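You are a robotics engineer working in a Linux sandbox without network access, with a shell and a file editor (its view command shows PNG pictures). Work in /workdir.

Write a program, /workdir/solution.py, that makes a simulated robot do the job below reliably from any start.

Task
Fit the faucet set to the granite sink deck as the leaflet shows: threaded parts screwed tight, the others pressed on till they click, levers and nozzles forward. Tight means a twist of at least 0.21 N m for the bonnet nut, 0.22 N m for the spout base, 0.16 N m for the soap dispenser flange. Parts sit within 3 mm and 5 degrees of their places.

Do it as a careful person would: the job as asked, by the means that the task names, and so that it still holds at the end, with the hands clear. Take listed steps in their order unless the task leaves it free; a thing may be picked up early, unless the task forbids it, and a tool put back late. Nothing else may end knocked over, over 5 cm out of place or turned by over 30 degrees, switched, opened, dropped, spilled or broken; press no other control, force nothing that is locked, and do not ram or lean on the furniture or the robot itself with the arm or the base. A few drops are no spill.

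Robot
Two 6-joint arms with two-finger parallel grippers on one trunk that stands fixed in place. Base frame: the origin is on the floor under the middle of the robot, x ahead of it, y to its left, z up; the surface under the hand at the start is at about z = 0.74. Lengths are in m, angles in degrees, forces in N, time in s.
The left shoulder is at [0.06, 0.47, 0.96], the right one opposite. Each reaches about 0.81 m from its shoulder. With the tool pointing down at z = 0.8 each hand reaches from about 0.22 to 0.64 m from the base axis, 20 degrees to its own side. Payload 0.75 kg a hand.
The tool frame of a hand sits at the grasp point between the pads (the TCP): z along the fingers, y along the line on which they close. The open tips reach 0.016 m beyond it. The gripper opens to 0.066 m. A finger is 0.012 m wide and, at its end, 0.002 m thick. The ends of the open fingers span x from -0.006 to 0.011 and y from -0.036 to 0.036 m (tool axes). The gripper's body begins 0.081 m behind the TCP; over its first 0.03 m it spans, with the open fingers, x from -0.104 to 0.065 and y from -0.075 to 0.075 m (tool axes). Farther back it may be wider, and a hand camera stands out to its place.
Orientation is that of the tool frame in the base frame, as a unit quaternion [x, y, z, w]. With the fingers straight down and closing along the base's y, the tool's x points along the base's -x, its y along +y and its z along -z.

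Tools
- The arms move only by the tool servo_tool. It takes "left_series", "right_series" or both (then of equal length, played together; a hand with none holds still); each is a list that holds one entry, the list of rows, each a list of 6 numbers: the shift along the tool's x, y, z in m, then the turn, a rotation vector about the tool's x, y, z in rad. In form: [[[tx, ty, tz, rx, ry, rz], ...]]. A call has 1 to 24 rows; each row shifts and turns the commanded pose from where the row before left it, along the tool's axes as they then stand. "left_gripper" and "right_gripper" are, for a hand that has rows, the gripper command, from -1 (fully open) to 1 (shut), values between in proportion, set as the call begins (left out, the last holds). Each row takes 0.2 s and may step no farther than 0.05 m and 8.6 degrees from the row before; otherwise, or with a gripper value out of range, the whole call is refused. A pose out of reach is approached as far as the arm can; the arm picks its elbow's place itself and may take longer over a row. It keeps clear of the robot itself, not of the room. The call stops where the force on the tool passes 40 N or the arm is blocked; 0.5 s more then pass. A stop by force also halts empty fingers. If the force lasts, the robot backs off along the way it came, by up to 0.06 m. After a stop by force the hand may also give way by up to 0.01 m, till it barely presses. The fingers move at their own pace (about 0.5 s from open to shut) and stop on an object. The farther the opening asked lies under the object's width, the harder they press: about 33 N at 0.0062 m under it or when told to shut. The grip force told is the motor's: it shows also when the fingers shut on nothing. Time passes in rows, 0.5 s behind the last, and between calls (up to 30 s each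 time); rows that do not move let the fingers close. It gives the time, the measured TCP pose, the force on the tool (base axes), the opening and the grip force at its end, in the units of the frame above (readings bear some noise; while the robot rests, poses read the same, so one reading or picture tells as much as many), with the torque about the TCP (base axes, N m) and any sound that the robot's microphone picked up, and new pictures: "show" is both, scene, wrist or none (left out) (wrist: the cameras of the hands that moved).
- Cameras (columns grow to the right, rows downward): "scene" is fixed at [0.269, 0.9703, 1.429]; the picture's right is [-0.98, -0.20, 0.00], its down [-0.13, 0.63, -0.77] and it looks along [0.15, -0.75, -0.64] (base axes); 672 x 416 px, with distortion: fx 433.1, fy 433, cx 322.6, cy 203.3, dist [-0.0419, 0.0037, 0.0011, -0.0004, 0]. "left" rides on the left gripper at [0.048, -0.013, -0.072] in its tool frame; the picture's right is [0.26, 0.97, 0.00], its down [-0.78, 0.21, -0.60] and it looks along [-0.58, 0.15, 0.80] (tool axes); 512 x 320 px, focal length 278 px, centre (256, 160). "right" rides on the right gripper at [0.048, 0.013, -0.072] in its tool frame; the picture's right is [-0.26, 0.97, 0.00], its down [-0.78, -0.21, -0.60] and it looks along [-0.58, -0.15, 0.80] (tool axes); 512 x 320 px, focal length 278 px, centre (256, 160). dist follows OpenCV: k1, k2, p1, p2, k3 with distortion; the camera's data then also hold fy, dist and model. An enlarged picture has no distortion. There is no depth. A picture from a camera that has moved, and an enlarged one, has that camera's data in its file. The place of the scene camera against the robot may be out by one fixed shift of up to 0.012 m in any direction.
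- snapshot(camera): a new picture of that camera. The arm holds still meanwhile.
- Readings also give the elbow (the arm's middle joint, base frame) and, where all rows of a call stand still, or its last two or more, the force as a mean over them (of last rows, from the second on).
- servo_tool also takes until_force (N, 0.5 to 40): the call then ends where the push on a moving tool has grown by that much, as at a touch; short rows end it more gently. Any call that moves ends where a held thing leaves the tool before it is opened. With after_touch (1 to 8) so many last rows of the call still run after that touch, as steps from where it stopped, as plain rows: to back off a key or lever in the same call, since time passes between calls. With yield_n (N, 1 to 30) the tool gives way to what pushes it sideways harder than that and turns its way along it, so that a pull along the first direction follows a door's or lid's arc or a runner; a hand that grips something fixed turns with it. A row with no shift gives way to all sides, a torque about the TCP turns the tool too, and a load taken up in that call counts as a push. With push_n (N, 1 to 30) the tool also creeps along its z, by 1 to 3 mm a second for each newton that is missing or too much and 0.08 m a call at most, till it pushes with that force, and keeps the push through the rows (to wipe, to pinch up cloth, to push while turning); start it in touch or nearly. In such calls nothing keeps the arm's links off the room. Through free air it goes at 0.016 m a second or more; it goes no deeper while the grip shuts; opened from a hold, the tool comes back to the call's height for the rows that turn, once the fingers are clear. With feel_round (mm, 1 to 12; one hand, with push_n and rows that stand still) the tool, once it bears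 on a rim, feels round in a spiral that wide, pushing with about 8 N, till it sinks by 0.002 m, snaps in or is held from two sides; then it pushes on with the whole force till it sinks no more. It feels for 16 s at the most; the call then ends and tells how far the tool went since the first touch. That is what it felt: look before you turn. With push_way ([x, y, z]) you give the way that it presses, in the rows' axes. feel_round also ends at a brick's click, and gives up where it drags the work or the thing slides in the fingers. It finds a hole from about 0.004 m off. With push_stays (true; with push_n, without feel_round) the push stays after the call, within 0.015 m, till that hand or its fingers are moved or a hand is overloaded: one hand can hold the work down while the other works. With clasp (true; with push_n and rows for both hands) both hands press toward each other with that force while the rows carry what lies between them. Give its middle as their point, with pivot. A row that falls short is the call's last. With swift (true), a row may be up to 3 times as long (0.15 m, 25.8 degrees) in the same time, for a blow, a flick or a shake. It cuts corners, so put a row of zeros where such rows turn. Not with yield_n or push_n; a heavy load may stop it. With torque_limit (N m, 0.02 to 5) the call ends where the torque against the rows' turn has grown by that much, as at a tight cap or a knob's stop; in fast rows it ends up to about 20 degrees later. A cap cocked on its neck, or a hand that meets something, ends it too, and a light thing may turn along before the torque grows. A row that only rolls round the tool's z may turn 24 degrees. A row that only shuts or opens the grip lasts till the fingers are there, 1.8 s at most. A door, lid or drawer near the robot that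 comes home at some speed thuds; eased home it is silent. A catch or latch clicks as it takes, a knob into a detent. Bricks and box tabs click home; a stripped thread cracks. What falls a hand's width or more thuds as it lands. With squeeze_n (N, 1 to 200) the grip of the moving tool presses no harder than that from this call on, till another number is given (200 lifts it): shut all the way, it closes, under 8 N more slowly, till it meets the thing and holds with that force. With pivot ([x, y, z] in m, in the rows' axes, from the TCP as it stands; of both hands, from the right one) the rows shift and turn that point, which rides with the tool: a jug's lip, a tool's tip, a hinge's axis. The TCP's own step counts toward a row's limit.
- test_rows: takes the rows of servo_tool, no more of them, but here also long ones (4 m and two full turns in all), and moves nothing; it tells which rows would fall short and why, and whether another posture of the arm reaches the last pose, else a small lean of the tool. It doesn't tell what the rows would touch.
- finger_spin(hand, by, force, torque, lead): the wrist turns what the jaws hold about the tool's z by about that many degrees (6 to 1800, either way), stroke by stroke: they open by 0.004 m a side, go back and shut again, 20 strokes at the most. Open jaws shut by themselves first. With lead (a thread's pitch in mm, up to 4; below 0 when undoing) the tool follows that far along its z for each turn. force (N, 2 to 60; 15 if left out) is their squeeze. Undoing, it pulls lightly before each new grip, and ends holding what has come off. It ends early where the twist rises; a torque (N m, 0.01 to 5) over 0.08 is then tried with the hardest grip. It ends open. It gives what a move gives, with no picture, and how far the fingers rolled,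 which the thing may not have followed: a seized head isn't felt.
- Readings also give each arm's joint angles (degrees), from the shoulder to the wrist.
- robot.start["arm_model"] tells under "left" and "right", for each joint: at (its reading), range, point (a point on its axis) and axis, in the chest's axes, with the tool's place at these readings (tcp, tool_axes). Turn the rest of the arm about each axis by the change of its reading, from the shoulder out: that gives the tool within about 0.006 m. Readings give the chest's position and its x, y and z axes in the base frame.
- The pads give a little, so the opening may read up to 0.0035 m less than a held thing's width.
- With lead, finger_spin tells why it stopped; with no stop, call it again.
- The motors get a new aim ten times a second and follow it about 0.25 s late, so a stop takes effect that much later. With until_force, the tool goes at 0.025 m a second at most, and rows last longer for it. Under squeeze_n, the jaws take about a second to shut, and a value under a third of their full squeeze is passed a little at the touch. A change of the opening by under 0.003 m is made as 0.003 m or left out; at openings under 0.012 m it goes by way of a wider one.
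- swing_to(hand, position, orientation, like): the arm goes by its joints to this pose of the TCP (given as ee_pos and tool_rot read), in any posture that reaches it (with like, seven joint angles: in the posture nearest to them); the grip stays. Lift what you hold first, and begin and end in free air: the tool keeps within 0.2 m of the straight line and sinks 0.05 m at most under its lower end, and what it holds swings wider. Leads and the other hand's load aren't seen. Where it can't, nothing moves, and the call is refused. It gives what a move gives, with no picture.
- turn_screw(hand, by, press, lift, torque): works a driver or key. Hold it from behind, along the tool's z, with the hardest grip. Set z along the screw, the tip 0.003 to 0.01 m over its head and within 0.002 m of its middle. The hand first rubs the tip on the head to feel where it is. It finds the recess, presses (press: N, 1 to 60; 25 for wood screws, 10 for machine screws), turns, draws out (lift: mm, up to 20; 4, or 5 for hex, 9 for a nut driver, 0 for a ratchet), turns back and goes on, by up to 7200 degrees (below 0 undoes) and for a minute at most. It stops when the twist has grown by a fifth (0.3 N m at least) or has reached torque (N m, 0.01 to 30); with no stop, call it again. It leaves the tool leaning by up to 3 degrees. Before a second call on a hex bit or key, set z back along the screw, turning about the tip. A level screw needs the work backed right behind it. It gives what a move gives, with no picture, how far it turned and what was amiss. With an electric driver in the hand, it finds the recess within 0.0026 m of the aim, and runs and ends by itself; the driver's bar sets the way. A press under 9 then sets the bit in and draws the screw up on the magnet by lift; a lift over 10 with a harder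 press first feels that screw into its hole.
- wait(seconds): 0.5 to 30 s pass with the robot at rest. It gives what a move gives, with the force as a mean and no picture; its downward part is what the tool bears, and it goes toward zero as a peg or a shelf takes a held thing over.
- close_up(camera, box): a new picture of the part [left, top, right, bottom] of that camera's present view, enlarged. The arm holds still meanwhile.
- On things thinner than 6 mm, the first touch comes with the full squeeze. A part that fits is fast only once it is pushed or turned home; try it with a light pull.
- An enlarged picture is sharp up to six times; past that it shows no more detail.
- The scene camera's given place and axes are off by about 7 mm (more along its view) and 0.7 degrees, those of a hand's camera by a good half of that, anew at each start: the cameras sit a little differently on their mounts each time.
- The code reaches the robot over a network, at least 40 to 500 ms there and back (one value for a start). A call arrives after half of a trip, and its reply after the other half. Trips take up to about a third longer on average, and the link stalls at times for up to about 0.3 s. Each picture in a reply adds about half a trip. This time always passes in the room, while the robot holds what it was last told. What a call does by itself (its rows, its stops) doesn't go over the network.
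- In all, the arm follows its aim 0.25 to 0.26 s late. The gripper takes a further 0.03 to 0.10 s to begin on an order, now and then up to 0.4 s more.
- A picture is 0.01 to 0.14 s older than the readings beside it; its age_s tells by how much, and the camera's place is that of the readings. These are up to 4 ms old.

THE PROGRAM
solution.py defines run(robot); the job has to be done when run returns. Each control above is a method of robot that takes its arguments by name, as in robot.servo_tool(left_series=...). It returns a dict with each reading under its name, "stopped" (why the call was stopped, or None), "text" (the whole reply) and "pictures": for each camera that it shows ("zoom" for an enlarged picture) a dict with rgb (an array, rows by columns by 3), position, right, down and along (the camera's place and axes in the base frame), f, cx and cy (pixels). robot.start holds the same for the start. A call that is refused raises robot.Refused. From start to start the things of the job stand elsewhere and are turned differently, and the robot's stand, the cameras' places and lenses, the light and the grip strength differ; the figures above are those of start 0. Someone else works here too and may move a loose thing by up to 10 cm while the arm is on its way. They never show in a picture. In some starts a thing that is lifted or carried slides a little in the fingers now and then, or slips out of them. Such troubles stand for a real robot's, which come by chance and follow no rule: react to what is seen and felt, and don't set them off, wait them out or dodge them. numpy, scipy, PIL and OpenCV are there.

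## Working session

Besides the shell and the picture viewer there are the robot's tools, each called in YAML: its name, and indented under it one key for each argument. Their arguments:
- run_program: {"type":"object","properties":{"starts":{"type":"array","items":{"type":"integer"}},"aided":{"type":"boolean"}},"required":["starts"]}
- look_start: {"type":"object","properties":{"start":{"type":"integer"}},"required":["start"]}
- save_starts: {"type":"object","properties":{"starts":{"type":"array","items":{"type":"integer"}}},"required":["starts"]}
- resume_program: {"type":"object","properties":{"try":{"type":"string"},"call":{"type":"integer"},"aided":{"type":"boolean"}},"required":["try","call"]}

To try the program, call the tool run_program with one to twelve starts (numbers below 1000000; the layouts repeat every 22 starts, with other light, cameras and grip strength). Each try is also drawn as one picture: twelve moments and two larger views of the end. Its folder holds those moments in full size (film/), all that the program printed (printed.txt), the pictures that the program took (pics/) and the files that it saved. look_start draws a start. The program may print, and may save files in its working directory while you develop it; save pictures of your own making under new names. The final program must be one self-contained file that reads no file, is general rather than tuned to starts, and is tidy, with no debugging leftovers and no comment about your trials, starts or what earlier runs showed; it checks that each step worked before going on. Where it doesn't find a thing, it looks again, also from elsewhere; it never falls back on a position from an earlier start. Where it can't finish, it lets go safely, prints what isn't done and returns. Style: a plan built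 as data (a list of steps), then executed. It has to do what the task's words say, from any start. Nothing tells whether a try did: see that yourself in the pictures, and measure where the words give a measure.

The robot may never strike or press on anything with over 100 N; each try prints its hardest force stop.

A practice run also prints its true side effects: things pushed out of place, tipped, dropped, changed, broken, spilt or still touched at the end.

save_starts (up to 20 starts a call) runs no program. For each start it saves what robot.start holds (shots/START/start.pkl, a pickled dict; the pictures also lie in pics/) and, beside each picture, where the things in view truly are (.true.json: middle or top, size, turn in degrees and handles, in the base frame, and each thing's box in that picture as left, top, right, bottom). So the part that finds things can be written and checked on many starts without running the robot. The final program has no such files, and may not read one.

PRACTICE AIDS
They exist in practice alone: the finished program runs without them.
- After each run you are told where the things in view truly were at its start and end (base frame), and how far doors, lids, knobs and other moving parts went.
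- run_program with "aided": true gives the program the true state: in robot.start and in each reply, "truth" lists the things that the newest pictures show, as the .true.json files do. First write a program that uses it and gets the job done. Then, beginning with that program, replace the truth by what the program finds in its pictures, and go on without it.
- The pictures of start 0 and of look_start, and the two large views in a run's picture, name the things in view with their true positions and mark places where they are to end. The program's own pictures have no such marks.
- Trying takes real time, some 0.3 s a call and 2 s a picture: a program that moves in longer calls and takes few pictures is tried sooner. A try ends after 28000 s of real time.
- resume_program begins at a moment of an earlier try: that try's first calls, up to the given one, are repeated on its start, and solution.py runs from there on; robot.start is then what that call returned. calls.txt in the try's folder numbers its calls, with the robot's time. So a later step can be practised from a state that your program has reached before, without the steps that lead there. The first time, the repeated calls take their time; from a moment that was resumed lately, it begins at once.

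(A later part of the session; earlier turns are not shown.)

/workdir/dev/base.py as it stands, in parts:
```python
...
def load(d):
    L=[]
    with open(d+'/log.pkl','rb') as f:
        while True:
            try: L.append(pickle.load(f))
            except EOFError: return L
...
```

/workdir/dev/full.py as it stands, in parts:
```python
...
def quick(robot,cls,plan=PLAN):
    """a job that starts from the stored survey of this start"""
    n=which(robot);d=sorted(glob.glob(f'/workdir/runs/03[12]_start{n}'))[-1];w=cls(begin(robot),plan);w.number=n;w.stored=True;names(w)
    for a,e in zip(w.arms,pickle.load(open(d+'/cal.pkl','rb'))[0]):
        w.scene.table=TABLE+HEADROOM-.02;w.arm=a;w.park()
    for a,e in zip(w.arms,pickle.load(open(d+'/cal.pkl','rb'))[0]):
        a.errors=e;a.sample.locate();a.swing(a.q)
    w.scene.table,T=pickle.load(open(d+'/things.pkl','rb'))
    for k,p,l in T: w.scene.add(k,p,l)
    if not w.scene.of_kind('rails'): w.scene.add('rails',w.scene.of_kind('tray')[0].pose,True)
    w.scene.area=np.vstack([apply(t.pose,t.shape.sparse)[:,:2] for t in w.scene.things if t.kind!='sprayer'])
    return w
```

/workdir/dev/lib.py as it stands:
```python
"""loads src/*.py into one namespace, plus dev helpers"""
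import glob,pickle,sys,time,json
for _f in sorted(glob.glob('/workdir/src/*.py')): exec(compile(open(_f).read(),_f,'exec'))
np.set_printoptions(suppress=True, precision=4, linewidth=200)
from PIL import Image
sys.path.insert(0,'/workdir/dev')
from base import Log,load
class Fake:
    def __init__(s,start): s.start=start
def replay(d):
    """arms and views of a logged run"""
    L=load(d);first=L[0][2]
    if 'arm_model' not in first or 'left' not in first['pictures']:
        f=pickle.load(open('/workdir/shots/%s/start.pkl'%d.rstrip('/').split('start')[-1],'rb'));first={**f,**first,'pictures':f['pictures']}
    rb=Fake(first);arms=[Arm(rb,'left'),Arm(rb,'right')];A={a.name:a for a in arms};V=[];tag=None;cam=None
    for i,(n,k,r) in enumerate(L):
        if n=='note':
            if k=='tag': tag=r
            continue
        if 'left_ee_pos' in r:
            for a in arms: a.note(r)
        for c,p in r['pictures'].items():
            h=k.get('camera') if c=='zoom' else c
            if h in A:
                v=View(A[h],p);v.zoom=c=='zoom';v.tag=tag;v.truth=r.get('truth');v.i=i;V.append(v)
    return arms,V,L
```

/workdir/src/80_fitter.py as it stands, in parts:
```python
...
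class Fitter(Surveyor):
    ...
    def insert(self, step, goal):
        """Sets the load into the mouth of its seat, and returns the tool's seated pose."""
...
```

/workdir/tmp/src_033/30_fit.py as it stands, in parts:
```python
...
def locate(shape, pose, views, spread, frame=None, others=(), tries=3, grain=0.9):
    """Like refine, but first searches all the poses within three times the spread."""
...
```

run_program:
  starts: [0,1,3,5,7,10,14,16]
  aided: true

```text
start 0: the program ran to its end; ended at 78 s after 39 calls; force stops 0; side effects: none; picture: runs/038_start0/film.png
truly, at the start (base frame, m): granite sink deck middle [0.615, 0.182, 0.791], turned 91.0 degrees; red faucet cartridge middle [0.498, -0.139, 0.796], turned -86.0 degrees; handle escutcheon middle [0.33, 0.446, 0.758], turned -55.0 degrees; blue faucet cartridge middle [0.502, -0.195, 0.796], turned -86.0 degrees; handle escutcheon middle [0.309, -0.009, 0.758], turned 180.0 degrees; spout gasket middle [0.383, -0.174, 0.787], turned -86.0 degrees; soap pump middle [0.468, -0.317, 0.748], turned 33.0 degrees; side sprayer middle [0.343, 0.552, 0.754], turned 39.0 degrees; bonnet nut middle [0.482, 0.012, 0.748], turned 140.0 degrees; hot lever handle middle [0.409, 0.396, 0.756], turned 167.0 degrees; red index button middle [0.442, -0.143, 0.779], turned -86.0 degrees; bonnet nut middle [0.378, 0.0, 0.748], turned -85.0 degrees; cold lever handle middle [0.455, 0.124, 0.756], turned 143.0 degrees; blue index button middle [0.446, -0.199, 0.779], turned -86.0 degrees; spout base middle [0.368, 0.254, 0.76], turned 39.0 degrees; gooseneck spout middle [0.585, 0.524, 0.848], turned -88.0 degrees
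truly, at the end (base frame, m): granite sink deck middle [0.615, 0.182, 0.791], turned 91.0 degrees; red faucet cartridge middle [0.498, -0.139, 0.796], turned -86.0 degrees; handle escutcheon middle [0.33, 0.446, 0.758], turned -55.0 degrees; blue faucet cartridge middle [0.502, -0.195, 0.796], turned -86.0 degrees; handle escutcheon middle [0.309, -0.009, 0.758], turned 180.0 degrees; spout gasket middle [0.616, 0.142, 0.809], turned 10.0 degrees; soap pump middle [0.468, -0.317, 0.748], turned 33.0 degrees; side sprayer middle [0.343, 0.552, 0.754], turned 39.0 degrees; bonnet nut middle [0.482, 0.012, 0.748], turned 140.0 degrees; hot lever handle middle [0.409, 0.396, 0.756], turned 167.0 degrees; red index button middle [0.442, -0.143, 0.779], turned -86.0 degrees; bonnet nut middle [0.378, 0.0, 0.748], turned -85.0 degrees; cold lever handle middle [0.455, 0.124, 0.756], turned 143.0 degrees; blue index button middle [0.446, -0.199, 0.779], turned -86.0 degrees; spout base middle [0.368, 0.254, 0.76], turned 39.0 degrees; gooseneck spout middle [0.585, 0.524, 0.848], turned -88.0 degrees
gasket fitted at the spout stud

start 1: the program ran to its end; ended at 126 s after 54 calls; force stops 0; side effects: none; picture: runs/038_start1/film.png
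truly, at the start (base frame, m): granite sink deck middle [0.626, 0.106, 0.791], turned -91.0 degrees; red faucet cartridge middle [0.556, -0.235, 0.796], turned -91.0 degrees; handle escutcheon middle [0.396, 0.408, 0.758], turned 118.0 degrees; blue faucet cartridge middle [0.555, -0.291, 0.796], turned -91.0 degrees; handle escutcheon middle [0.435, -0.36, 0.758], turned -175.0 degrees; spout gasket middle [0.439, -0.26, 0.787], turned -91.0 degrees; soap pump middle [0.735, -0.301, 0.748], turned -171.0 degrees; side sprayer middle [0.478, 0.211, 0.754], turned -79.0 degrees; bonnet nut middle [0.366, 0.273, 0.748], turned -64.0 degrees; hot lever handle middle [0.489, 0.269, 0.756], turned -88.0 degrees; red index button middle [0.5, -0.233, 0.779], turned -91.0 degrees; bonnet nut middle [0.501, 0.094, 0.748], turned 143.0 degrees; cold lever handle middle [0.4, -0.049, 0.756], turned -63.0 degrees; blue index button middle [0.499, -0.289, 0.779], turned -91.0 degrees; spout base middle [0.455, -0.155, 0.76], turned 161.0 degrees; gooseneck spout middle [0.676, 0.423, 0.848], turned -90.0 degrees
truly, at the end (base frame, m): granite sink deck middle [0.626, 0.106, 0.791], turned -91.0 degrees; red faucet cartridge middle [0.556, -0.235, 0.796], turned -91.0 degrees; handle escutcheon middle [0.396, 0.408, 0.758], turned 118.0 degrees; blue faucet cartridge middle [0.555, -0.291, 0.796], turned -91.0 degrees; handle escutcheon middle [0.435, -0.36, 0.758], turned -175.0 degrees; spout gasket middle [0.626, 0.146, 0.809], turned -76.0 degrees; soap pump middle [0.735, -0.301, 0.748], turned -171.0 degrees; side sprayer middle [0.478, 0.211, 0.754], turned -79.0 degrees; bonnet nut middle [0.366, 0.273, 0.748], turned -64.0 degrees; hot lever handle middle [0.489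, 0.269, 0.756], turned -88.0 degrees; red index button middle [0.5, -0.234, 0.779], turned -91.0 degrees; bonnet nut middle [0.501, 0.094, 0.748], turned 143.0 degrees; cold lever handle middle [0.4, -0.049, 0.756], turned -63.0 degrees; blue index button middle [0.499, -0.29, 0.779], turned -91.0 degrees; spout base middle [0.455, -0.155, 0.76], turned 161.0 degrees; gooseneck spout middle [0.676, 0.423, 0.848], turned -90.0 degrees
gasket fitted at the spout stud

start 3: the program ran to its end; ended at 71 s after 37 calls; force stops 0; side effects: none; picture: runs/038_start3/film.png
truly, at the start (base frame, m): granite sink deck middle [0.536, 0.183, 0.791], turned -83.0 degrees; red faucet cartridge middle [0.562, -0.131, 0.796], turned -88.0 degrees; handle escutcheon middle [0.334, 0.518, 0.758], turned -167.0 degrees; blue faucet cartridge middle [0.565, -0.187, 0.796], turned -88.0 degrees; handle escutcheon middle [0.315, 0.044, 0.758], turned -87.0 degrees; spout gasket middle [0.447, -0.164, 0.787], turned -88.0 degrees; soap pump middle [0.309, -0.066, 0.748], turned -19.0 degrees; side sprayer middle [0.499, 0.662, 0.754], turned -30.0 degrees; bonnet nut middle [0.397, 0.304, 0.748], turned 96.0 degrees; hot lever handle middle [0.361, 0.678, 0.756], turned 46.0 degrees; red index button middle [0.506, -0.134, 0.779], turned -88.0 degrees; bonnet nut middle [0.415, 0.39, 0.748], turned -52.0 degrees; cold lever handle middle [0.383, 0.14, 0.756], turned 31.0 degrees; blue index button middle [0.509, -0.19, 0.779], turned -88.0 degrees; spout base middle [0.303, 0.206, 0.76], turned -89.0 degrees; gooseneck spout middle [0.547, 0.519, 0.848], turned -88.0 degrees
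truly, at the end (base frame, m): granite sink deck middle [0.536, 0.183, 0.791], turned -83.0 degrees; red faucet cartridge middle [0.562, -0.135, 0.796], turned -88.0 degrees; handle escutcheon middle [0.334, 0.518, 0.758], turned -167.0 degrees; blue faucet cartridge middle [0.565, -0.19, 0.796], turned -88.0 degrees; handle escutcheon middle [0.315, 0.044, 0.758], turned -87.0 degrees; spout gasket middle [0.532, 0.223, 0.809], turned 2.0 degrees; soap pump middle [0.309, -0.066, 0.748], turned -19.0 degrees; side sprayer middle [0.499, 0.662, 0.754], turned -30.0 degrees; bonnet nut middle [0.397, 0.304, 0.748], turned 96.0 degrees; hot lever handle middle [0.361, 0.678, 0.756], turned 46.0 degrees; red index button middle [0.506, -0.136, 0.779], turned -88.0 degrees; bonnet nut middle [0.415, 0.39, 0.748], turned -52.0 degrees; cold lever handle middle [0.383, 0.14, 0.756], turned 31.0 degrees; blue index button middle [0.509, -0.192, 0.779], turned -88.0 degrees; spout base middle [0.303, 0.206, 0.76], turned -89.0 degrees; gooseneck spout middle [0.547, 0.519, 0.848], turned -88.0 degrees
gasket fitted at the spout stud

start 5: the program ran to its end; ended at 53 s after 24 calls; force stops 1, the hardest at 63 N; side effects: none; picture: runs/038_start5/film.png
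truly, at the start (base frame, m): granite sink deck middle [0.505, 0.015, 0.791], turned -90.0 degrees; red faucet cartridge middle [0.465, -0.344, 0.796], turned -89.0 degrees; handle escutcheon middle [0.403, 0.269, 0.758], turned -95.0 degrees; blue faucet cartridge middle [0.466, -0.4, 0.796], turned -89.0 degrees; handle escutcheon middle [0.317, -0.155, 0.758], turned -50.0 degrees; spout gasket middle [0.349, -0.375, 0.787], turned -89.0 degrees; soap pump middle [0.301, -0.265, 0.748], turned -162.0 degrees; side sprayer middle [0.453, 0.48, 0.754], turned -23.0 degrees; bonnet nut middle [0.299, 0.4, 0.748], turned 59.0 degrees; hot lever handle middle [0.38, 0.18, 0.756], turned -171.0 degrees; red index button middle [0.409, -0.345, 0.779], turned -89.0 degrees; bonnet nut middle [0.279, -0.079, 0.748], turned 92.0 degrees; cold lever handle middle [0.402, -0.096, 0.756], turned 180.0 degrees; blue index button middle [0.41, -0.401, 0.779], turned -89.0 degrees; spout base middle [0.301, 0.222, 0.76], turned 43.0 degrees; gooseneck spout middle [0.494, 0.36, 0.848], turned -90.0 degrees
truly, at the end (base frame, m): granite sink deck middle [0.505, 0.015, 0.791], turned -90.0 degrees; red faucet cartridge middle [0.465, -0.344, 0.796], turned -89.0 degrees; handle escutcheon middle [0.403, 0.269, 0.758], turned -95.0 degrees; blue faucet cartridge middle [0.466, -0.4, 0.796], turned -88.0 degrees; handle escutcheon middle [0.317, -0.155, 0.758], turned -50.0 degrees; spout gasket middle [0.346, -0.373, 0.787], turned -90.0 degrees; soap pump middle [0.301, -0.265, 0.748], turned -162.0 degrees; side sprayer middle [0.453, 0.48, 0.754], turned -23.0 degrees; bonnet nut middle [0.299, 0.4, 0.748], turned 59.0 degrees; hot lever handle middle [0.38, 0.18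, 0.756], turned -171.0 degrees; red index button middle [0.408, -0.345, 0.779], turned -89.0 degrees; bonnet nut middle [0.279, -0.079, 0.748], turned 92.0 degrees; cold lever handle middle [0.402, -0.096, 0.756], turned 180.0 degrees; blue index button middle [0.41, -0.401, 0.779], turned -89.0 degrees; spout base middle [0.301, 0.222, 0.76], turned 43.0 degrees; gooseneck spout middle [0.494, 0.36, 0.848], turned -90.0 degrees
gasket: the gasket lies badly in the fingers

start 7: the program ran to its end; ended at 179 s after 118 calls; force stops 0; side effects: none; picture: runs/038_start7/film.png
truly, at the start (base frame, m): granite sink deck middle [0.598, -0.07, 0.791], turned -92.0 degrees; red faucet cartridge middle [0.537, -0.352, 0.796], turned -90.0 degrees; handle escutcheon middle [0.383, 0.26, 0.758], turned 81.0 degrees; blue faucet cartridge middle [0.537, -0.408, 0.796], turned -90.0 degrees; handle escutcheon middle [0.392, -0.275, 0.758], turned 164.0 degrees; spout gasket middle [0.42, -0.38, 0.787], turned -90.0 degrees; soap pump middle [0.589, -0.492, 0.748], turned 167.0 degrees; side sprayer middle [0.358, 0.375, 0.754], turned -3.0 degrees; bonnet nut middle [0.338, 0.187, 0.748], turned -24.0 degrees; hot lever handle middle [0.471, 0.449, 0.756], turned -169.0 degrees; red index button middle [0.481, -0.352, 0.779], turned -90.0 degrees; bonnet nut middle [0.37, -0.111, 0.748], turned -99.0 degrees; cold lever handle middle [0.459, -0.131, 0.756], turned -10.0 degrees; blue index button middle [0.481, -0.408, 0.779], turned -90.0 degrees; spout base middle [0.365, 0.107, 0.76], turned 90.0 degrees; gooseneck spout middle [0.597, 0.267, 0.848], turned -83.0 degrees
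truly, at the end (base frame, m): granite sink deck middle [0.598, -0.07, 0.791], turned -92.0 degrees; red faucet cartridge middle [0.537, -0.352, 0.796], turned -90.0 degrees; handle escutcheon middle [0.383, 0.26, 0.758], turned 81.0 degrees; blue faucet cartridge middle [0.537, -0.408, 0.796], turned -90.0 degrees; handle escutcheon middle [0.392, -0.275, 0.758], turned 164.0 degrees; spout gasket middle [0.599, -0.03, 0.809], turned -59.0 degrees; soap pump middle [0.589, -0.492, 0.748], turned 167.0 degrees; side sprayer middle [0.358, 0.375, 0.754], turned -3.0 degrees; bonnet nut middle [0.338, 0.187, 0.748], turned -24.0 degrees; hot lever handle middle [0.471, 0.449, 0.756], turned -169.0 degrees; red index button middle [0.481, -0.352, 0.779], turned -90.0 degrees; bonnet nut middle [0.37, -0.111, 0.748], turned -99.0 degrees; cold lever handle middle [0.459, -0.131, 0.756], turned -10.0 degrees; blue index button middle [0.481, -0.408, 0.779], turned -90.0 degrees; spout base middle [0.365, 0.107, 0.76], turned 90.0 degrees; gooseneck spout middle [0.597, 0.267, 0.848], turned -83.0 degrees
gasket fitted at the spout stud

start 10: the program ran to its end; ended at 185 s after 104 calls; force stops 0; side effects: none; picture: runs/038_start10/film.png
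truly, at the start (base frame, m): granite sink deck middle [0.585, 0.101, 0.791], turned -89.0 degrees; red faucet cartridge middle [0.522, -0.2, 0.796], turned -85.0 degrees; handle escutcheon middle [0.34, 0.389, 0.758], turned 26.0 degrees; blue faucet cartridge middle [0.526, -0.256, 0.796], turned -85.0 degrees; handle escutcheon middle [0.315, -0.157, 0.758], turned -154.0 degrees; spout gasket middle [0.407, -0.237, 0.787], turned -85.0 degrees; soap pump middle [0.7, -0.18, 0.748], turned 118.0 degrees; side sprayer middle [0.425, 0.561, 0.754], turned -31.0 degrees; bonnet nut middle [0.365, 0.304, 0.748], turned 144.0 degrees; hot lever handle middle [0.439, 0.284, 0.756], turned -19.0 degrees; red index button middle [0.466, -0.204, 0.779], turned -85.0 degrees; bonnet nut middle [0.344, -0.04, 0.748], turned -113.0 degrees; cold lever handle middle [0.459, -0.057, 0.756], turned -5.0 degrees; blue index button middle [0.47, -0.26, 0.779], turned -85.0 degrees; spout base middle [0.353, 0.193, 0.76], turned -42.0 degrees; gooseneck spout middle [0.568, 0.441, 0.848], turned -91.0 degrees
truly, at the end (base frame, m): granite sink deck middle [0.585, 0.101, 0.791], turned -89.0 degrees; red faucet cartridge middle [0.522, -0.2, 0.796], turned -85.0 degrees; handle escutcheon middle [0.34, 0.389, 0.758], turned 26.0 degrees; spout gasket middle [0.584, 0.141, 0.809], turned 69.0 degrees; soap pump middle [0.7, -0.18, 0.748], turned 118.0 degrees; side sprayer middle [0.425, 0.561, 0.754], turned -31.0 degrees; bonnet nut middle [0.365, 0.304, 0.748], turned 144.0 degrees; hot lever handle middle [0.439, 0.284, 0.756], turned -19.0 degrees; red index button middle [0.466, -0.204, 0.779], turned -85.0 degrees; cold lever handle middle [0.459, -0.057, 0.756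], turned -5.0 degrees; blue index button middle [0.47, -0.26, 0.779], turned -85.0 degrees; spout base middle [0.353, 0.193, 0.76], turned -42.0 degrees; gooseneck spout middle [0.568, 0.441, 0.848], turned -91.0 degrees; soap dispenser flange middle [0.317, -0.297, 0.752], turned -53.0 degrees; soap pump head middle [0.448, 0.078, 0.751], turned 118.0 degrees; sprayer holder middle [0.485, -0.37, 0.76], turned 103.0 degrees
gasket fitted at the spout stud

start 14: the program ran to its end; ended at 55 s after 30 calls; force stops 0; side effects: none; picture: runs/038_start14/film.png
truly, at the start (base frame, m): granite sink deck middle [0.528, 0.037, 0.791], turned -92.0 degrees; red faucet cartridge middle [0.487, -0.302, 0.796], turned -90.0 degrees; handle escutcheon middle [0.454, 0.517, 0.758], turned -165.0 degrees; blue faucet cartridge middle [0.487, -0.358, 0.796], turned -90.0 degrees; handle escutcheon middle [0.3, -0.195, 0.758], turned 137.0 degrees; spout gasket middle [0.37, -0.33, 0.787], turned -90.0 degrees; soap pump middle [0.492, -0.442, 0.748], turned -90.0 degrees; side sprayer middle [0.269, 0.297, 0.754], turned -136.0 degrees; bonnet nut middle [0.381, 0.406, 0.748], turned -87.0 degrees; hot lever handle middle [0.348, 0.244, 0.756], turned 6.0 degrees; red index button middle [0.431, -0.302, 0.779], turned -90.0 degrees; bonnet nut middle [0.291, -0.08, 0.748], turned -8.0 degrees; cold lever handle middle [0.406, -0.186, 0.756], turned 55.0 degrees; blue index button middle [0.431, -0.358, 0.779], turned -90.0 degrees; gooseneck spout middle [0.578, 0.4, 0.848], turned -83.0 degrees; soap dispenser flange middle [0.284, -0.298, 0.752], turned -58.0 degrees
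truly, at the end (base frame, m): granite sink deck middle [0.528, 0.037, 0.791], turned -92.0 degrees; red faucet cartridge middle [0.487, -0.302, 0.796], turned -90.0 degrees; handle escutcheon middle [0.454, 0.517, 0.758], turned -165.0 degrees; blue faucet cartridge middle [0.487, -0.358, 0.796], turned -90.0 degrees; handle escutcheon middle [0.3, -0.195, 0.758], turned 137.0 degrees; spout gasket middle [0.371, -0.33, 0.787], turned -90.0 degrees; soap pump middle [0.492, -0.442, 0.748], turned -90.0 degrees; side sprayer middle [0.269, 0.297, 0.754], turned -136.0 degrees; bonnet nut middle [0.381, 0.406, 0.748], turned -87.0 degrees; hot lever handle middle [0.348, 0.244, 0.756], turned 6.0 degrees; red index button middle [0.431, -0.302, 0.779], turned -90.0 degrees; bonnet nut middle [0.291, -0.08, 0.748], turned -8.0 degrees; cold lever handle middle [0.406, -0.186, 0.756], turned 55.0 degrees; blue index button middle [0.431, -0.358, 0.779], turned -90.0 degrees; spout base middle [0.304, 0.08, 0.76], turned -172.0 degrees; gooseneck spout middle [0.578, 0.4, 0.848], turned -83.0 degrees
gasket: it found no way there; nothing moved

start 16: the program ran to its end; ended at 64 s after 25 calls; force stops 0; side effects: none; picture: runs/038_start16/film.png
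truly, at the start (base frame, m): granite sink deck middle [0.487, 0.016, 0.791], turned -89.0 degrees; red faucet cartridge middle [0.487, -0.302, 0.796], turned -90.0 degrees; handle escutcheon middle [0.287, 0.011, 0.758], turned 23.0 degrees; blue faucet cartridge middle [0.487, -0.358, 0.796], turned -90.0 degrees; handle escutcheon middle [0.281, -0.194, 0.758], turned 108.0 degrees; spout gasket middle [0.37, -0.33, 0.787], turned -90.0 degrees; soap pump middle [0.63, -0.364, 0.748], turned -179.0 degrees; side sprayer middle [0.372, 0.442, 0.754], turned 2.0 degrees; bonnet nut middle [0.269, 0.252, 0.748], turned -175.0 degrees; hot lever handle middle [0.359, 0.263, 0.756], turned -28.0 degrees; red index button middle [0.431, -0.302, 0.779], turned -90.0 degrees; bonnet nut middle [0.289, -0.126, 0.748], turned 89.0 degrees; cold lever handle middle [0.286, -0.378, 0.756], turned 2.0 degrees; blue index button middle [0.431, -0.358, 0.779], turned -90.0 degrees; spout base middle [0.272, 0.105, 0.76], turned -90.0 degrees; gooseneck spout middle [0.539, 0.382, 0.848], turned -89.0 degrees
truly, at the end (base frame, m): granite sink deck middle [0.487, 0.016, 0.791], turned -89.0 degrees; red faucet cartridge middle [0.486, -0.303, 0.796], turned -90.0 degrees; handle escutcheon middle [0.287, 0.011, 0.758], turned 23.0 degrees; blue faucet cartridge middle [0.487, -0.359, 0.796], turned -90.0 degrees; handle escutcheon middle [0.281, -0.194, 0.758], turned 108.0 degrees; spout gasket middle [0.371, -0.332, 0.787], turned -84.0 degrees; soap pump middle [0.63, -0.364, 0.748], turned -179.0 degrees; side sprayer middle [0.372, 0.442, 0.754], turned 2.0 degrees; hot lever handle middle [0.359, 0.263, 0.756], turned -28.0 degrees; red index button middle [0.43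, -0.303, 0.779], turned -90.0 degrees; bonnet nut middle [0.289, -0.126, 0.748], turned 89.0 degrees; cold lever handle middle [0.286, -0.378, 0.756], turned 2.0 degrees; blue index button middle [0.431, -0.359, 0.779], turned -90.0 degrees; spout base middle [0.272, 0.105, 0.76], turned -90.0 degrees; gooseneck spout middle [0.539, 0.382, 0.848], turned -89.0 degrees; soap dispenser flange middle [0.608, -0.164, 0.752], turned -58.0 degrees
gasket: the arm was stopped on its way
```

```bash
cd /workdir; for n in 0 1 3 7 10 5 14 16; do echo == $n; cut -c1-150 runs/038_start$n/steps.txt; done; for n in 5 14 16; do echo == $n; sed -n '5,30p' runs/038_start$n/out.txt | cut -c1-260; done
```

```text
== 0
STEP 0 gasket #6 t15
  grab #9 l cost 3 grip gasket -4.5/9.0 tilt 45 at [381 -172 789]
  sighted #27 [-1.3 -0.7 -0.7] hold [8.2 -0.7 11.8]
  drop #32 lean 0.5 at [-0.1 -0.5 28.4] gap 0.0481
  check #37 h -0.1 turn 0.0 lean 0 | true foot 0 tilt 0
LEFT [] #39 t 78 cpu 7 real 91 MB 198
== 1
STEP 0 gasket #6 t16
  grab #7 r cost 15 grip gasket -2/9.0 tilt 10 at [437 -256 783] > [366 16]
  drop #18 lean 0.3 at [-254.9 -134.2 -61.0] gap 0.0479
  grab #24 l cost 8 grip gasket 0/9.0 tilt 25 at [365 19 737]
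  sighted #42 [2.5 -0.7 -3.2] hold [4.8 0.1 20.4]
  drop #48 lean 1.9 at [-0.1 -0.1 26.9] gap 0.0496
  check #53 h -0.4 turn 0.0 lean 1 | true foot 0 tilt 0
LEFT [] #54 t 126 cpu 12 real 155 MB 209
== 3
STEP 0 gasket #6 t14
  grab #9 l cost 11 grip gasket 0/9.0 tilt 50 at [451 -168 788]
  sighted #28 [1.0 -0.2 -0.6] hold [7.7 -0.9 19.9]
  drop #30 lean 0.4 at [0.3 -0.2 28.6] gap 0.0476
  check #35 h 0.1 turn 0.0 lean 1 | true foot 0 tilt 0
LEFT [] #37 t 71 cpu 10 real 91 MB 194
== 7
STEP 0 gasket #6 t14
  grab #9 r cost 2 grip gasket -4.5/9.0 tilt 50 at [420 -377 788]
  sighted #30 [-1.0 -0.6 -2.1] hold [6.9 -0.6 11.7]
  drop #36 lean 0.4 at [0.2 -0.4 26.6] gap 0.0454
  check #41 h 18.5 turn 0.0 lean 24 | true foot 8 tilt 23
  grab #42 r cost 2 grip gasket -4.5/9.0 tilt 35 at [595 -26 829]
  sighted #60 [0.1 0.1 -3.4] hold [7.1 -0.2 13.2]
  drop #75 lean 0.4 at [0.4 -0.4 31.2] gap 0.0504
  check #80 h 19.7 turn 0.0 lean 21 | true foot 7 tilt 21
  grab #81 r cost 2 grip gasket -4.5/9.0 tilt 35 at [596 -25 830]
  sighted #99 [5.6 -0.1 -2.2] hold [7.5 -0.7 10.7]
  drop #111 lean 1.3 at [-0.1 -0.0 28.4] gap 0.0507
  check #116 h 0.1 turn 0.0 lean 0 | true foot 0 tilt 0
LEFT [] #118 t 179 cpu 15 real 249 MB 201
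== 10
STEP 0 gasket #6 t15
  grab #7 r cost 15 grip gasket -2/9.0 tilt 15 at [408 -240 786] > [402 4]
  drop #19 lean 0.2 at [-185.5 -132.5 -64.0] gap 0.0473
  grab #25 l cost 8 grip gasket 0/9.0 tilt 20 at [403 5 740]
  sighted #44 [0.3 0.3 -1.6] hold [9.9 0.2 17.7]
  drop #48 lean 1.2 at [-0.5 0.0 27.5] gap 0.0459
  check #53 h 19.9 turn 0.0 lean 19 | true foot 9 tilt 18
  again #65 True clicks 0
  check #67 h 18.4 turn 0.0 lean 28 | true foot 3 tilt 29
  grab #68 l cost 2 grip gasket -4.5/9.0 tilt 42 at [587 139 826]
  sighted #86 [2.4 -1.7 -2.4] hold [3.5 -0.2 12.2]
  drop #98 lean 1.3 at [-0.5 -0.6 29.8] gap 0.0498
  check #103 h -0.4 turn 0.0 lean 0 | true foot 0 tilt 0
LEFT [] #104 t 185 cpu 20 real 239 MB 252
== 5
STEP 0 gasket #6 t15
  grab #7 r cost 2 grip gasket -4.5/9.0 tilt 35 at [341 -377 790]
  TROUBLE #14 Failed('the gasket lies badly in the fingers') < fit mount lift measure_hold measure_hold
  drop #20 lean 1.0 at [-165.2 -424.2 -14.9] gap 0.0456
LEFT ['gasket'] #24 t 52 cpu 5 real 54 MB 197
== 14
STEP 0 gasket #6 t14
  grab #9 r cost 3 grip gasket -4.5/9.0 tilt 50 at [377 -326 785]
  TROUBLE #18 Refused('it found no way there; nothing moved') < fit mount drop line_up travel journey swing call call _answer
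  drop #24 lean 0.3 at [-152.9 -408.4 -22.2] gap 0.0484
LEFT ['gasket'] #29 t 55 cpu 5 real 67 MB 199
== 16
STEP 0 gasket #6 t15
  grab #7 r cost 2 grip gasket -4.5/9.0 tilt 30 at [374 -329 789]
  TROUBLE #16 Lost('the arm was stopped on its way') < fit mount drop line_up travel
  drop #22 lean 0.6 at [-113.6 -387.7 -20.4] gap 0.0473
LEFT ['gasket'] #25 t 64 cpu 6 real 85 MB 206
== 5
7 t22 r n21  at [339.9 -380.9 833.2] err [-1.2 0.2 0.3] [0.0 0.0 0.2] F[1 -1 3] T[0.11 0.18 0.11] gap 66.0 
   fit gasket 3.5 score 0.68 moved [0.4 1.7 -0.3] turned [-0.0 -0.0 0.1] -> [341.2 -376.6 789.0]
  grab #7 r cost 2 grip gasket -4.5/9.0 tilt 35 at [341 -377 790]
8 t23 r n3  at [340.6 -392.8 822.6] err [-2.0 0.8 -0.4] [0.2 0.6 -0.0] F[-5 0 2] T[0.12 0.11 0.02] gap 66.0 
9 t25 r n4  at [341.5 -387.5 815.6] err [-0.6 1.0 -0.1] [0.1 -0.1 -0.1] F[1 -1 4] T[0.12 0.18 0.12] gap 66.0 
10 t27 r n4  at [340.8 -382.8 807.8] err [-0.9 -0.0 0.3] [-0.0 0.1 0.3] F[1 -1 4] T[0.12 0.17 0.12] gap 66.0 
11 t28 r n4  at [340.8 -379.6 802.5] err [-0.6 -0.2 -0.1] [-0.0 0.2 0.4] F[0 -1 4] T[0.10 0.14 0.11] gap 66.0 
12 t30 r n2  at [340.3 -379.7 802.4] err [-1.1 -0.3 -0.2] [0.1 0.3 0.5] F[-1 -1 5] T[-0.18 -0.13 -0.09] gap 48.3 stopped in row 2 (right hand): the held thing left the tool; the commanded pose is now the measured one
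13 t33 r n9  at [343.2 -379.9 853.6] err [2.9 -0.2 3.2] [-0.1 -0.6 -0.1] F[-0 0 -6] T[-0.09 -0.13 -0.09] gap 46.7 
   fit gasket 1.2 score 0.10 moved [2.8 -0.1 0.8] turned [0.1 -1.3 -0.1] -> [8.1 -0.1 13.6]
   fit gasket 3.5 score 0.16 moved [6.2 -0.9 8.0] turned [1.4 7.1 -1.1] -> [11.6 -0.9 20.6]
  TROUBLE #14 Failed('the gasket lies badly in the fingers') < fit mount lift measure_hold measure_hold
17 t37 r n3  at [342.7 -379.8 833.2] err [1.2 -0.2 0.8] [0.0 -0.2 0.4] F[1 -0 3] T[0.07 0.16 0.14] gap 46.7 
18 t39 r n4  at [339.1 -379.2 817.4] err [-2.5 0.4 -0.0] [0.2 0.4 0.4] F[-0 -0 3] T[0.04 0.12 0.09] gap 46.7 
19 t41 r n4  at [339.3 -379.0 810.1] err [-2.3 0.5 2.7] [0.4 0.3 0.6] F[-6 -3 14] T[0.10 -0.03 0.05] gap 45.9 
20 t42 r n4  at [340.5 -378.8 809.6] err [-1.1 0.8 8.2] [1.0 -0.2 0.8] F[-17 -6 34] T[0.06 -0.02 -0.05] gap 45.6 
  drop #20 lean 1.0 at [-165.2 -424.2 -14.9] gap 0.0456
21 t44 r n2  at [339.8 -378.5 804.3] err [-1.8 1.1 2.9] [1.3 0.7 0.6] F[-17 -6 34] T[-0.06 -0.07 -0.08] gap 61.5 stopped in row 1 (right hand): the force on the tool passed its limit at 63 N (the readings are from after the stop); the commanded pose is now the
23 t47 r n8  at [341.8 -401.7 835.7] err [-0.7 0.4 -0.8] [0.1 0.2 0.1] F[-1 1 -6] T[-0.11 -0.15 -0.13] gap 66.0 
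24 t52 r n21  at [219.9 -550.1 1119.1] err [-0.1 -0.1 -0.9] [0.0 0.4 -0.3] F[1 -1 -4] T[-0.06 -0.24 0.08] gap 66.0 
LEFT ['gasket'] #24 t 52 cpu 5 real 54 MB 197
== 14
7 t19 r n14  at [416.3 -325.1 911.3] err [1.6 -1.9 2.2] [0.0 0.1 0.2] F[1 -1 3] T[-0.01 0.17 0.10] gap 66.1 
9 t22 r n6  at [355.9 -326.7 824.8] err [-0.0 -0.2 -0.5] [0.2 -0.1 0.1] F[2 1 3] T[-0.01 0.17 0.08] gap 66.1 
   fit gasket 3.5 score 0.67 moved [0.7 0.3 -0.1] turned [-0.0 -0.0 -0.0] -> [377.1 -325.8 783.0]
  grab #9 r cost 3 grip gasket -4.5/9.0 tilt 50 at [377 -326 785]
10 t23 r n3  at [352.8 -326.2 810.6] err [0.4 -0.0 -0.7] [-0.0 -0.2 0.2] F[2 1 4] T[0.07 0.23 0.09] gap 66.1 
11 t25 r n4  at [360.2 -326.1 804.8] err [0.9 -0.0 -0.7] [-0.2 -0.0 -0.2] F[-4 -3 5] T[-0.03 0.07 -0.07] gap 66.1 
12 t26 r n4  at [367.3 -325.5 799.6] err [0.2 0.5 0.5] [-0.1 0.1 -0.1] F[-3 -2 5] T[0.05 0.18 -0.06] gap 66.1 
13 t28 r n4  at [370.9 -327.7 795.7] err [-0.8 -1.8 0.4] [-0.1 0.3 -0.1] F[-4 -2 5] T[0.01 0.25 0.00] gap 66.1 
14 t29 r n2  at [371.9 -328.0 795.4] err [0.2 -2.1 0.2] [-0.2 -0.2 -0.1] F[-3 -2 6] T[0.02 0.24 -0.03] gap 48.2 
15 t31 r n8  at [371.3 -325.2 842.9] err [-0.3 0.7 -0.3] [-0.3 -0.2 0.2] F[3 4 -6] T[-0.08 -0.17 -0.07] gap 48.2 
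   fit gasket 1.2 score 0.76 moved [-0.3 -0.2 0.4] turned [0.1 0.1 -0.0] -> [5.8 -0.2 12.4]
   fit gasket 3.5 score 0.76 moved [-0.5 -0.3 0.7] turned [0.1 -0.0 0.0] -> [5.7 -0.3 12.7]
   ring lean 0.1 at [-153.1 -408.2 25.5] hold [5.8 -0.2 12.4] gap 0.0482 3.3
17 t34 l n12  at [339.4 360.1 1061.4] err [-0.6 0.1 1.4] [-0.1 -0.0 0.1] F[-0 0 4] T[0.10 0.15 -0.06] gap 66.1 
18 t37 r n9  at [437.7 -97.9 858.2] err [-2.5 2.0 -0.4] [-0.1 -0.2 -0.0] F[-5 -4 3] T[0.02 0.02 -0.01] gap 48.2 
  TROUBLE #18 Refused('it found no way there; nothing moved') < fit mount drop line_up travel journey swing call call _answer
20 t38 r n1  at [437.7 -97.6 858.3] err [-2.4 2.3 -0.3] [-0.1 -0.2 0.0] F[-5 -4 3] T[0.02 0.01 -0.04] gap 48.2 
21 t41 r n9  at [371.7 -324.0 826.8] err [0.4 1.7 1.4] [-0.2 -0.1 -0.1] F[4 4 -6] T[0.07 0.20 0.11] gap 48.2 
22 t42 r n4  at [371.5 -326.4 812.3] err [0.2 -0.7 1.9] [0.1 -0.1 -0.5] F[-0 -0 4] T[0.10 0.20 -0.02] gap 48.2 
23 t44 r n4  at [370.2 -326.3 799.5] err [-1.1 -0.7 -0.9] [-0.2 0.3 -0.2] F[-3 -3 5] T[0.01 0.21 0.00] gap 48.2 
24 t45 r n4  at [371.6 -325.3 795.3] err [0.3 0.3 0.9] [-0.1 0.2 -0.0] F[-5 -2 7] T[-0.01 0.22 -0.02] gap 48.4 
  drop #24 lean 0.3 at [-152.9 -408.4 -22.2] gap 0.0484
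25 t46 r n2  at [372.4 -326.0 794.2] err [1.1 -0.3 -0.2] [-0.4 -0.1 -0.1] F[-3 -3 6] T[0.04 0.24 0.00] gap 66.1 
26 t48 r n6  at [352.5 -324.7 810.7] err [0.4 1.1 0.3] [-0.1 -0.1 0.0] F[4 3 -8] T[-0.05 -0.18 0.03] gap 66.1 
27 t50 r n7  at [382.0 -302.1 859.5] err [-0.6 -0.2 0.0] [-0.6 0.0 0.1] F[-1 1 -4] T[-0.05 -0.17 -0.11] gap 66.1 
29 t55 r n15  at [220.2 -549.6 1121.4] err [0.2 0.4 1.4] [0.1 0.1 -0.0] F[1 0 -4] T[-0.08 -0.16 -0.01] gap 66.1 
== 16
7 t21 r n16  at [361.4 -318.7 830.8] err [0.6 -0.7 -0.3] [-0.2 0.1 0.0] F[2 2 3] T[-0.10 0.04 -0.09] gap 66.0 
   fit gasket 3.5 score 0.84 moved [0.1 -0.1 0.6] turned [-0.0 -0.1 0.5] -> [373.9 -328.7 787.9]
  grab #7 r cost 2 grip gasket -4.5/9.0 tilt 30 at [374 -329 789]
8 t23 r n3  at [362.6 -319.2 823.9] err [-0.0 0.6 0.5] [0.1 -0.1 0.0] F[1 2 3] T[-0.16 0.02 -0.14] gap 66.0 
9 t24 r n4  at [365.8 -322.3 815.1] err [-0.4 0.2 -0.5] [-0.0 -0.1 -0.0] F[0 1 3] T[-0.15 0.02 -0.12] gap 66.0 
10 t26 r n4  at [368.7 -326.4 807.5] err [-1.4 -0.7 0.6] [-0.3 0.2 0.1] F[-1 0 3] T[-0.15 0.00 -0.12] gap 66.0 
11 t28 r n4  at [370.0 -328.9 800.9] err [-2.4 -1.3 -0.8] [-0.6 0.5 0.0] F[-3 -2 3] T[-0.12 0.02 -0.09] gap 66.0 
12 t29 r n2  at [371.3 -327.6 801.0] err [-1.2 -0.0 -0.7] [-0.3 0.2 0.3] F[-2 -1 3] T[-0.11 -0.04 0.01] gap 48.0 
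13 t32 r n9  at [372.7 -328.3 849.5] err [0.2 -0.7 -0.3] [-0.2 0.2 -0.0] F[-1 -1 -5] T[0.13 -0.02 0.14] gap 47.5 
   fit gasket 1.2 score 0.77 moved [-0.5 -0.5 -0.9] turned [0.1 0.4 -0.1] -> [3.8 -0.5 11.7]
   fit gasket 3.5 score 0.77 moved [-0.4 -0.5 -1.1] turned [0.1 0.5 -0.1] -> [3.8 -0.5 11.6]
   ring lean 0.3 at [-113.8 -388.1 27.5] hold [3.8 -0.5 11.7] gap 0.0475 3.8
15 t36 l n13  at [340.4 359.1 1058.6] err [0.4 -0.9 -1.4] [0.2 0.1 0.1] F[1 0 3] T[0.07 0.18 -0.09] gap 66.0 
16 t42 r n19  at [471.8 86.4 866.5] err [0.1 0.0 -0.5] [-0.2 0.1 0.1] F[-10 -14 -1] T[0.13 -0.15 -0.01] gap 47.0 stopped in row 19 (right hand): the held thing left the tool; the commanded pose is now the measured one
  TROUBLE #16 Lost('the arm was stopped on its way') < fit mount drop line_up travel
19 t49 r n22  at [372.4 -326.7 827.7] err [0.3 -0.2 -2.3] [-0.0 -0.1 0.1] F[1 2 3] T[-0.14 0.03 -0.11] gap 47.0 
20 t51 r n4  at [373.1 -326.7 813.0] err [1.0 -0.1 -2.0] [-0.1 -0.1 -0.0] F[2 2 3] T[-0.13 0.04 -0.12] gap 47.0 
21 t53 r n4  at [372.9 -327.1 805.4] err [0.8 -0.5 0.4] [-0.0 -0.2 -0.1] F[2 2 3] T[-0.14 0.03 -0.13] gap 47.0 
22 t54 r n4  at [372.7 -327.7 801.6] err [0.6 -1.2 2.6] [-0.2 -0.4 -0.1] F[1 1 6] T[-0.19 0.01 -0.05] gap 47.3 
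  drop #22 lean 0.6 at [-113.6 -387.7 -20.4] gap 0.0473
23 t57 r n2  at [372.5 -327.7 801.4] err [0.4 -1.1 2.4] [-0.3 -0.4 -0.1] F[1 1 0] T[-0.15 -0.02 -0.05] gap 66.0 
24 t59 r n6  at [361.6 -319.9 820.5] err [-0.6 -1.3 -0.0] [-0.2 0.2 0.1] F[4 2 -5] T[0.21 -0.05 0.12] gap 66.0 
25 t64 r n18  at [218.2 -548.0 1117.5] err [-1.8 2.0 -2.5] [-0.1 0.2 0.1] F[0 1 -5] T[-0.11 -0.17 0.00] gap 66.0 
LEFT ['gasket'] #25 t 64 cpu 6 real 85 MB 206
```

View /workdir/runs/038_start7/sheet00.jpg

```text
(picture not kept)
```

```bash
cd /workdir; awk '/^(1[6-9]|2[0-9]|3[0-9]) t|fit|sight|drop/' runs/038_start7/out.txt | sed -n 4,36p | cut -c1-150
```

```text
17 t34 l n12  at [342.7 360.7 1059.5] err [2.7 0.7 -0.5] [0.0 0.1 0.3] F[1 0 4] T[0.06 0.13 -0.03] gap 66.1 
19 t38 r n8  at [490.9 -185.8 861.3] err [-1.1 -3.2 -1.2] [0.1 0.1 -0.2] F[-6 -3 2] T[0.06 -0.19 -0.07] gap 45.4 
21 t42 r n14  at [589.2 -24.2 867.1] err [0.4 2.0 1.5] [0.4 -0.1 0.0] F[2 3 3] T[-0.11 0.10 -0.17] gap 45.4 
   fit gasket 1.2 score 0.68 moved [-0.0 -0.3 -0.1] turned [0.0 0.1 -0.0] -> [5.6 -0.5 11.6]
   fit gasket 3.5 score 0.68 moved [-0.0 -0.3 -0.1] turned [-0.0 0.1 -0.1] -> [5.7 -0.5 11.5]
   fit deck+ 2 score 0.43 moved [-0.3 -0.4 -0.1] turned [-0.0 -0.0 0.1] -> [0.1 -2.4 -0.5]
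24 t44 r n3  at [589.0 -24.5 865.2] err [0.5 1.8 1.8] [0.3 0.1 -0.1] F[2 3 3] T[-0.15 0.12 -0.16] gap 45.4 
25 t46 r n4  at [587.9 -25.4 857.3] err [-0.6 0.9 0.9] [0.2 -0.0 -0.0] F[2 3 2] T[-0.10 0.10 -0.16] gap 45.4 
26 t47 r n3  at [587.8 -25.6 851.9] err [-0.7 0.7 0.6] [0.4 -0.0 0.0] F[2 3 3] T[-0.14 0.11 -0.19] gap 45.4 
27 t48 l n1  at [341.8 360.4 1056.8] err [1.8 0.4 -3.2] [0.1 0.4 0.1] F[-1 0 2] T[0.02 0.08 -0.01] gap 66.1 
   fit deck+ 2 score 0.31 moved [1.1 0.1 0.1] turned [0.1 0.0 -0.1] -> [1.0 1.6 0.1]
29 t49 r n1  at [587.6 -25.9 850.9] err [-0.9 0.4 -0.4] [0.3 0.1 0.0] F[1 2 3] T[-0.12 0.10 -0.17] gap 45.4 
   fit deck+ 2 score 0.44 moved [2.0 -0.1 -0.4] turned [0.0 -0.0 -0.0] -> [2.1 0.0 -0.5]
   fit gasket 1.5 score 0.50 moved [-0.7 -0.2 -1.1] turned [-0.2 -0.2 0.0] -> [592.3 -25.4 839.1]
  sighted #30 [-1.0 -0.6 -2.1] hold [6.9 -0.6 11.7]
31 t51 r n3  at [587.6 -26.3 849.9] err [-0.9 0.1 -1.5] [0.2 0.1 0.0] F[-1 -0 2] T[-0.15 0.06 -0.19] gap 45.4 
32 t52 r n3  at [587.9 -26.7 849.4] err [-0.6 -0.4 -1.9] [0.2 0.1 0.0] F[-1 -0 2] T[-0.19 0.04 -0.15] gap 45.4 
33 t53 r n3  at [587.8 -27.5 846.8] err [-0.7 -1.1 -4.6] [-0.1 0.4 0.1] F[-9 -9 2] T[-0.08 -0.02 -0.05] gap 45.4 
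34 t54 r n3  at [588.7 -26.0 847.2] err [0.2 0.4 -4.2] [0.0 0.4 0.3] F[-10 -11 2] T[0.12 -0.08 0.17] gap 45.4 
35 t56 r n3  at [588.7 -26.1 847.1] err [0.2 0.2 -4.3] [-0.2 0.4 0.4] F[-9 -10 2] T[0.14 -0.11 0.13] gap 45.4 
36 t57 r n3  at [589.5 -26.5 848.1] err [1.0 -0.2 -3.3] [-0.1 0.4 0.3] F[-9 -10 2] T[0.12 -0.08 0.17] gap 45.4 
  drop #36 lean 0.4 at [0.2 -0.4 26.6] gap 0.0454
37 t59 r n2  at [589.6 -26.4 848.3] err [1.1 -0.0 -3.1] [-0.1 0.4 0.3] F[-0 -1 -0] T[0.05 -0.06 0.05] gap 66.1 
38 t60 r n6  at [573.3 -31.3 868.9] err [3.8 -2.1 1.5] [0.2 0.1 -0.0] F[10 11 -3] T[-0.11 0.10 -0.20] gap 66.1 
39 t64 l n12  at [211.7 546.6 1117.9] err [-0.2 0.9 -1.9] [-0.4 0.7 0.3] F[0 0 -5] T[0.09 -0.15 0.00] gap 66.1 
   fit deck+ 2 score 0.42 moved [0.2 0.0 0.6] turned [0.1 0.1 -0.2] -> [-0.5 2.8 1.2]
   fit gasket 0.4 score 0.10 moved [0.1 0.1 -1.9] turned [0.0 0.5 0.0] -> [594.1 -25.9 807.3]
   fit gasket 1 score 0.64 moved [0.9 -0.7 2.4] turned [22.4 7.3 0.0] -> [594.7 -26.1 827.7]
   fit gasket 3.5 score 0.80 moved [-0.2 0.3 -0.2] turned [0.1 -0.1 0.3] -> [594.5 -25.8 827.5]
   fit gasket 1.2 score 0.87 moved [0.5 -0.0 -1.6] turned [-0.1 0.4 0.1] -> [5.6 -0.0 11.4]
   fit gasket 3.5 score 0.88 moved [0.7 0.0 -2.1] turned [-0.1 0.6 0.1] -> [5.9 0.0 10.9]
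   fit gasket 1.2 score 0.84 moved [0.3 -0.1 -0.5] turned [0.0 0.3 -0.0] -> [6.0 -0.2 10.9]
   fit gasket 3.5 score 0.84 moved [0.4 -0.1 -0.6] turned [-0.0 0.4 -0.1] -> [6.0 -0.2 10.8]
```

```bash
cd /workdir; cat dev/draw.py | head -40; cat > tmp/g2.py <<'E'
import sys;sys.path.insert(0,'/workdir/dev')
from lib import *
from draw import overlay
n=int(sys.argv[1]);d=f'/workdir/runs/038_start{n}'
arms,V,L=replay(d)
for a,e in zip(arms,pickle.load(open(sorted(glob.glob(f'/workdir/runs/03[12]_start{n}'))[-1]+'/cal.pkl','rb'))[0]): a.errors=e
for v in V: v.locate()
for k,v in enumerate(V):
    t=[t for t in (v.truth or []) if 'gasket' in t['name'] or 'deck' in t['name']]
    print(k,v.i,v.arm.name,v.zoom,round(v.focal),v.gap,[(x['centre'],x['yaw'],x['tilt']) for x in t])
E
OMP_NUM_THREADS=1 python3 tmp/g2.py 7 | cut -c1-200 | head -30
```

```text
from lib import *
def overlay(shape,pose,v,size=300,others=(),extra=(),text=None,pad=1.15,upright=True):
    P=apply(pose,shape.points[shape.outline(apply(inverse(pose),v.eye[None])[0])]);p=v.project(P)[0]
    p=np.clip(p,0,v.size);c=(p.min(0)+p.max(0))/2;h=max((p.max(0)-p.min(0)).max()/2*pad,8);s=size/2/h*(-1 if upright else 1)
    M=np.array([[s,0,size/2-c[0]*s],[0,s,size/2-c[1]*s]]);im=cv2.warpAffine(v.rgb,M,(size,size),flags=cv2.INTER_CUBIC)
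    for (sh,po),col in zip([(shape,pose)]+list(extra),[(255,0,255),(0,255,255),(255,255,0),(255,128,0)]*9):
        P=apply(po,sh.points[sh.outline(apply(inverse(po),v.eye[None])[0])]);P=P[v.shows(P,others)]
        for x in (v.project(P)[0]*s+M[:,2])[::2]: cv2.circle(im,tuple(np.rint(x*16).astype(int).tolist()),7,col,-1,cv2.LINE_AA,4)
    if text: cv2.putText(im,text,(3,12),0,.42,(255,255,0),1)
    return im
def sheet(ims,W=1500,fn='tmp/a.png'):
    x=y=h=0;S=np.zeros((6000,W,3),np.uint8)
    for im in ims:
        if x+im.shape[1]>W: x=0;y+=h+3;h=0
        S[y:y+im.shape[0],x:x+im.shape[1]]=im[:,:W];x+=im.shape[1]+3;h=max(h,im.shape[0])
    Image.fromarray(S[:y+h]).save('/workdir/'+fn)
0 0 right False 278 0.0661 [([0.598, -0.07, 0.791], -92.0, 0), ([0.42, -0.38, 0.787], -90.0, 0)]
1 0 left False 278 0.0661 [([0.598, -0.07, 0.791], -92.0, 0), ([0.42, -0.38, 0.787], -90.0, 0)]
2 9 right False 278 0.0661 [([0.598, -0.07, 0.791], -92.0, 0), ([0.42, -0.38, 0.787], -90.0, 0)]
3 15 right False 278 0.0454 [([0.598, -0.07, 0.791], -92.0, 0), ([0.423, -0.381, 0.841], -90.0, 1)]
4 16 right True 569 0.0454 [([0.598, -0.07, 0.791], -92.0, 0), ([0.423, -0.381, 0.841], -90.0, 1)]
5 21 right False 278 0.0454 [([0.598, -0.07, 0.791], -92.0, 0), ([0.599, -0.028, 0.856], -72.0, 0)]
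6 22 right True 569 0.0454 [([0.598, -0.07, 0.791], -92.0, 0), ([0.599, -0.028, 0.856], -72.0, 0)]
7 23 right True 987 0.0454 [([0.598, -0.07, 0.791], -92.0, 0), ([0.599, -0.028, 0.855], -72.0, 0)]
8 27 left False 278 0.0661 [([0.598, -0.07, 0.791], -92.0, 0), ([0.597, -0.03, 0.84], -71.0, 0)]
9 28 left True 1653 0.0661 [([0.598, -0.07, 0.791], -92.0, 0), ([0.597, -0.03, 0.84], -71.0, 0)]
10 29 right False 278 0.0454 [([0.598, -0.07, 0.791], -92.0, 0), ([0.597, -0.03, 0.839], -71.0, 0)]
11 30 right True 513 0.0454 [([0.598, -0.07, 0.791], -92.0, 0), ([0.597, -0.03, 0.839], -71.0, 0)]
12 40 right False 278 0.0661 [([0.598, -0.07, 0.791], -92.0, 0), ([0.599, -0.031, 0.828], -68.0, 23)]
13 41 right True 1058 0.0661 [([0.598, -0.07, 0.791], -92.0, 0), ([0.599, -0.031, 0.828], -68.0, 23)]
14 42 right False 278 0.0661 [([0.598, -0.07, 0.791], -92.0, 0), ([0.599, -0.031, 0.828], -68.0, 23)]
15 48 right False 278 0.0504 [([0.598, -0.07, 0.791], -92.0, 0), ([0.6, -0.032, 0.874], -68.0, 24)]
16 49 right True 588 0.0504 [([0.598, -0.07, 0.791], -92.0, 0), ([0.6, -0.032, 0.874], -68.0, 24)]
17 51 right False 278 0.0504 [([0.598, -0.07, 0.791], -92.0, 0), ([0.591, 0.003, 0.854], -29.0, 0)]
18 52 right True 577 0.0504 [([0.598, -0.07, 0.791], -92.0, 0), ([0.591, 0.003, 0.854], -29.0, 0)]
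19 53 right True 856 0.0504 [([0.598, -0.07, 0.791], -92.0, 0), ([0.591, 0.003, 0.854], -29.0, 0)]
20 57 left False 278 0.0661 [([0.598, -0.07, 0.791], -92.0, 0), ([0.6, -0.031, 0.84], -29.0, 1)]
21 58 left True 1672 0.0661 [([0.598, -0.07, 0.791], -92.0, 0), ([0.6, -0.031, 0.84], -29.0, 1)]
22 59 right False 278 0.0504 [([0.598, -0.07, 0.791], -92.0, 0), ([0.6, -0.031, 0.839], -29.0, 0)]
23 60 right True 494 0.0504 [([0.598, -0.07, 0.791], -92.0, 0), ([0.6, -0.031, 0.839], -29.0, 0)]
24 79 right False 278 0.0655 [([0.598, -0.07, 0.791], -92.0, 0), ([0.6, -0.03, 0.829], -31.0, 21)]
25 80 right True 906 0.0655 [([0.598, -0.07, 0.791], -92.0, 0), ([0.6, -0.03, 0.829], -31.0, 21)]
26 81 right False 278 0.0655 [([0.598, -0.07, 0.791], -92.0, 0), ([0.6, -0.03, 0.829], -31.0, 21)]
27 87 right False 278 0.0507 [([0.598, -0.07, 0.791], -92.0, 0), ([0.6, -0.03, 0.877], -31.0, 22)]
28 88 right True 559 0.0507 [([0.598, -0.07, 0.791], -92.0, 0), ([0.6, -0.03, 0.877], -31.0, 22)]
29 90 right False 278 0.0507 [([0.598, -0.07, 0.791], -92.0, 0), ([0.602, -0.031, 0.853], -60.0, 5)]
```

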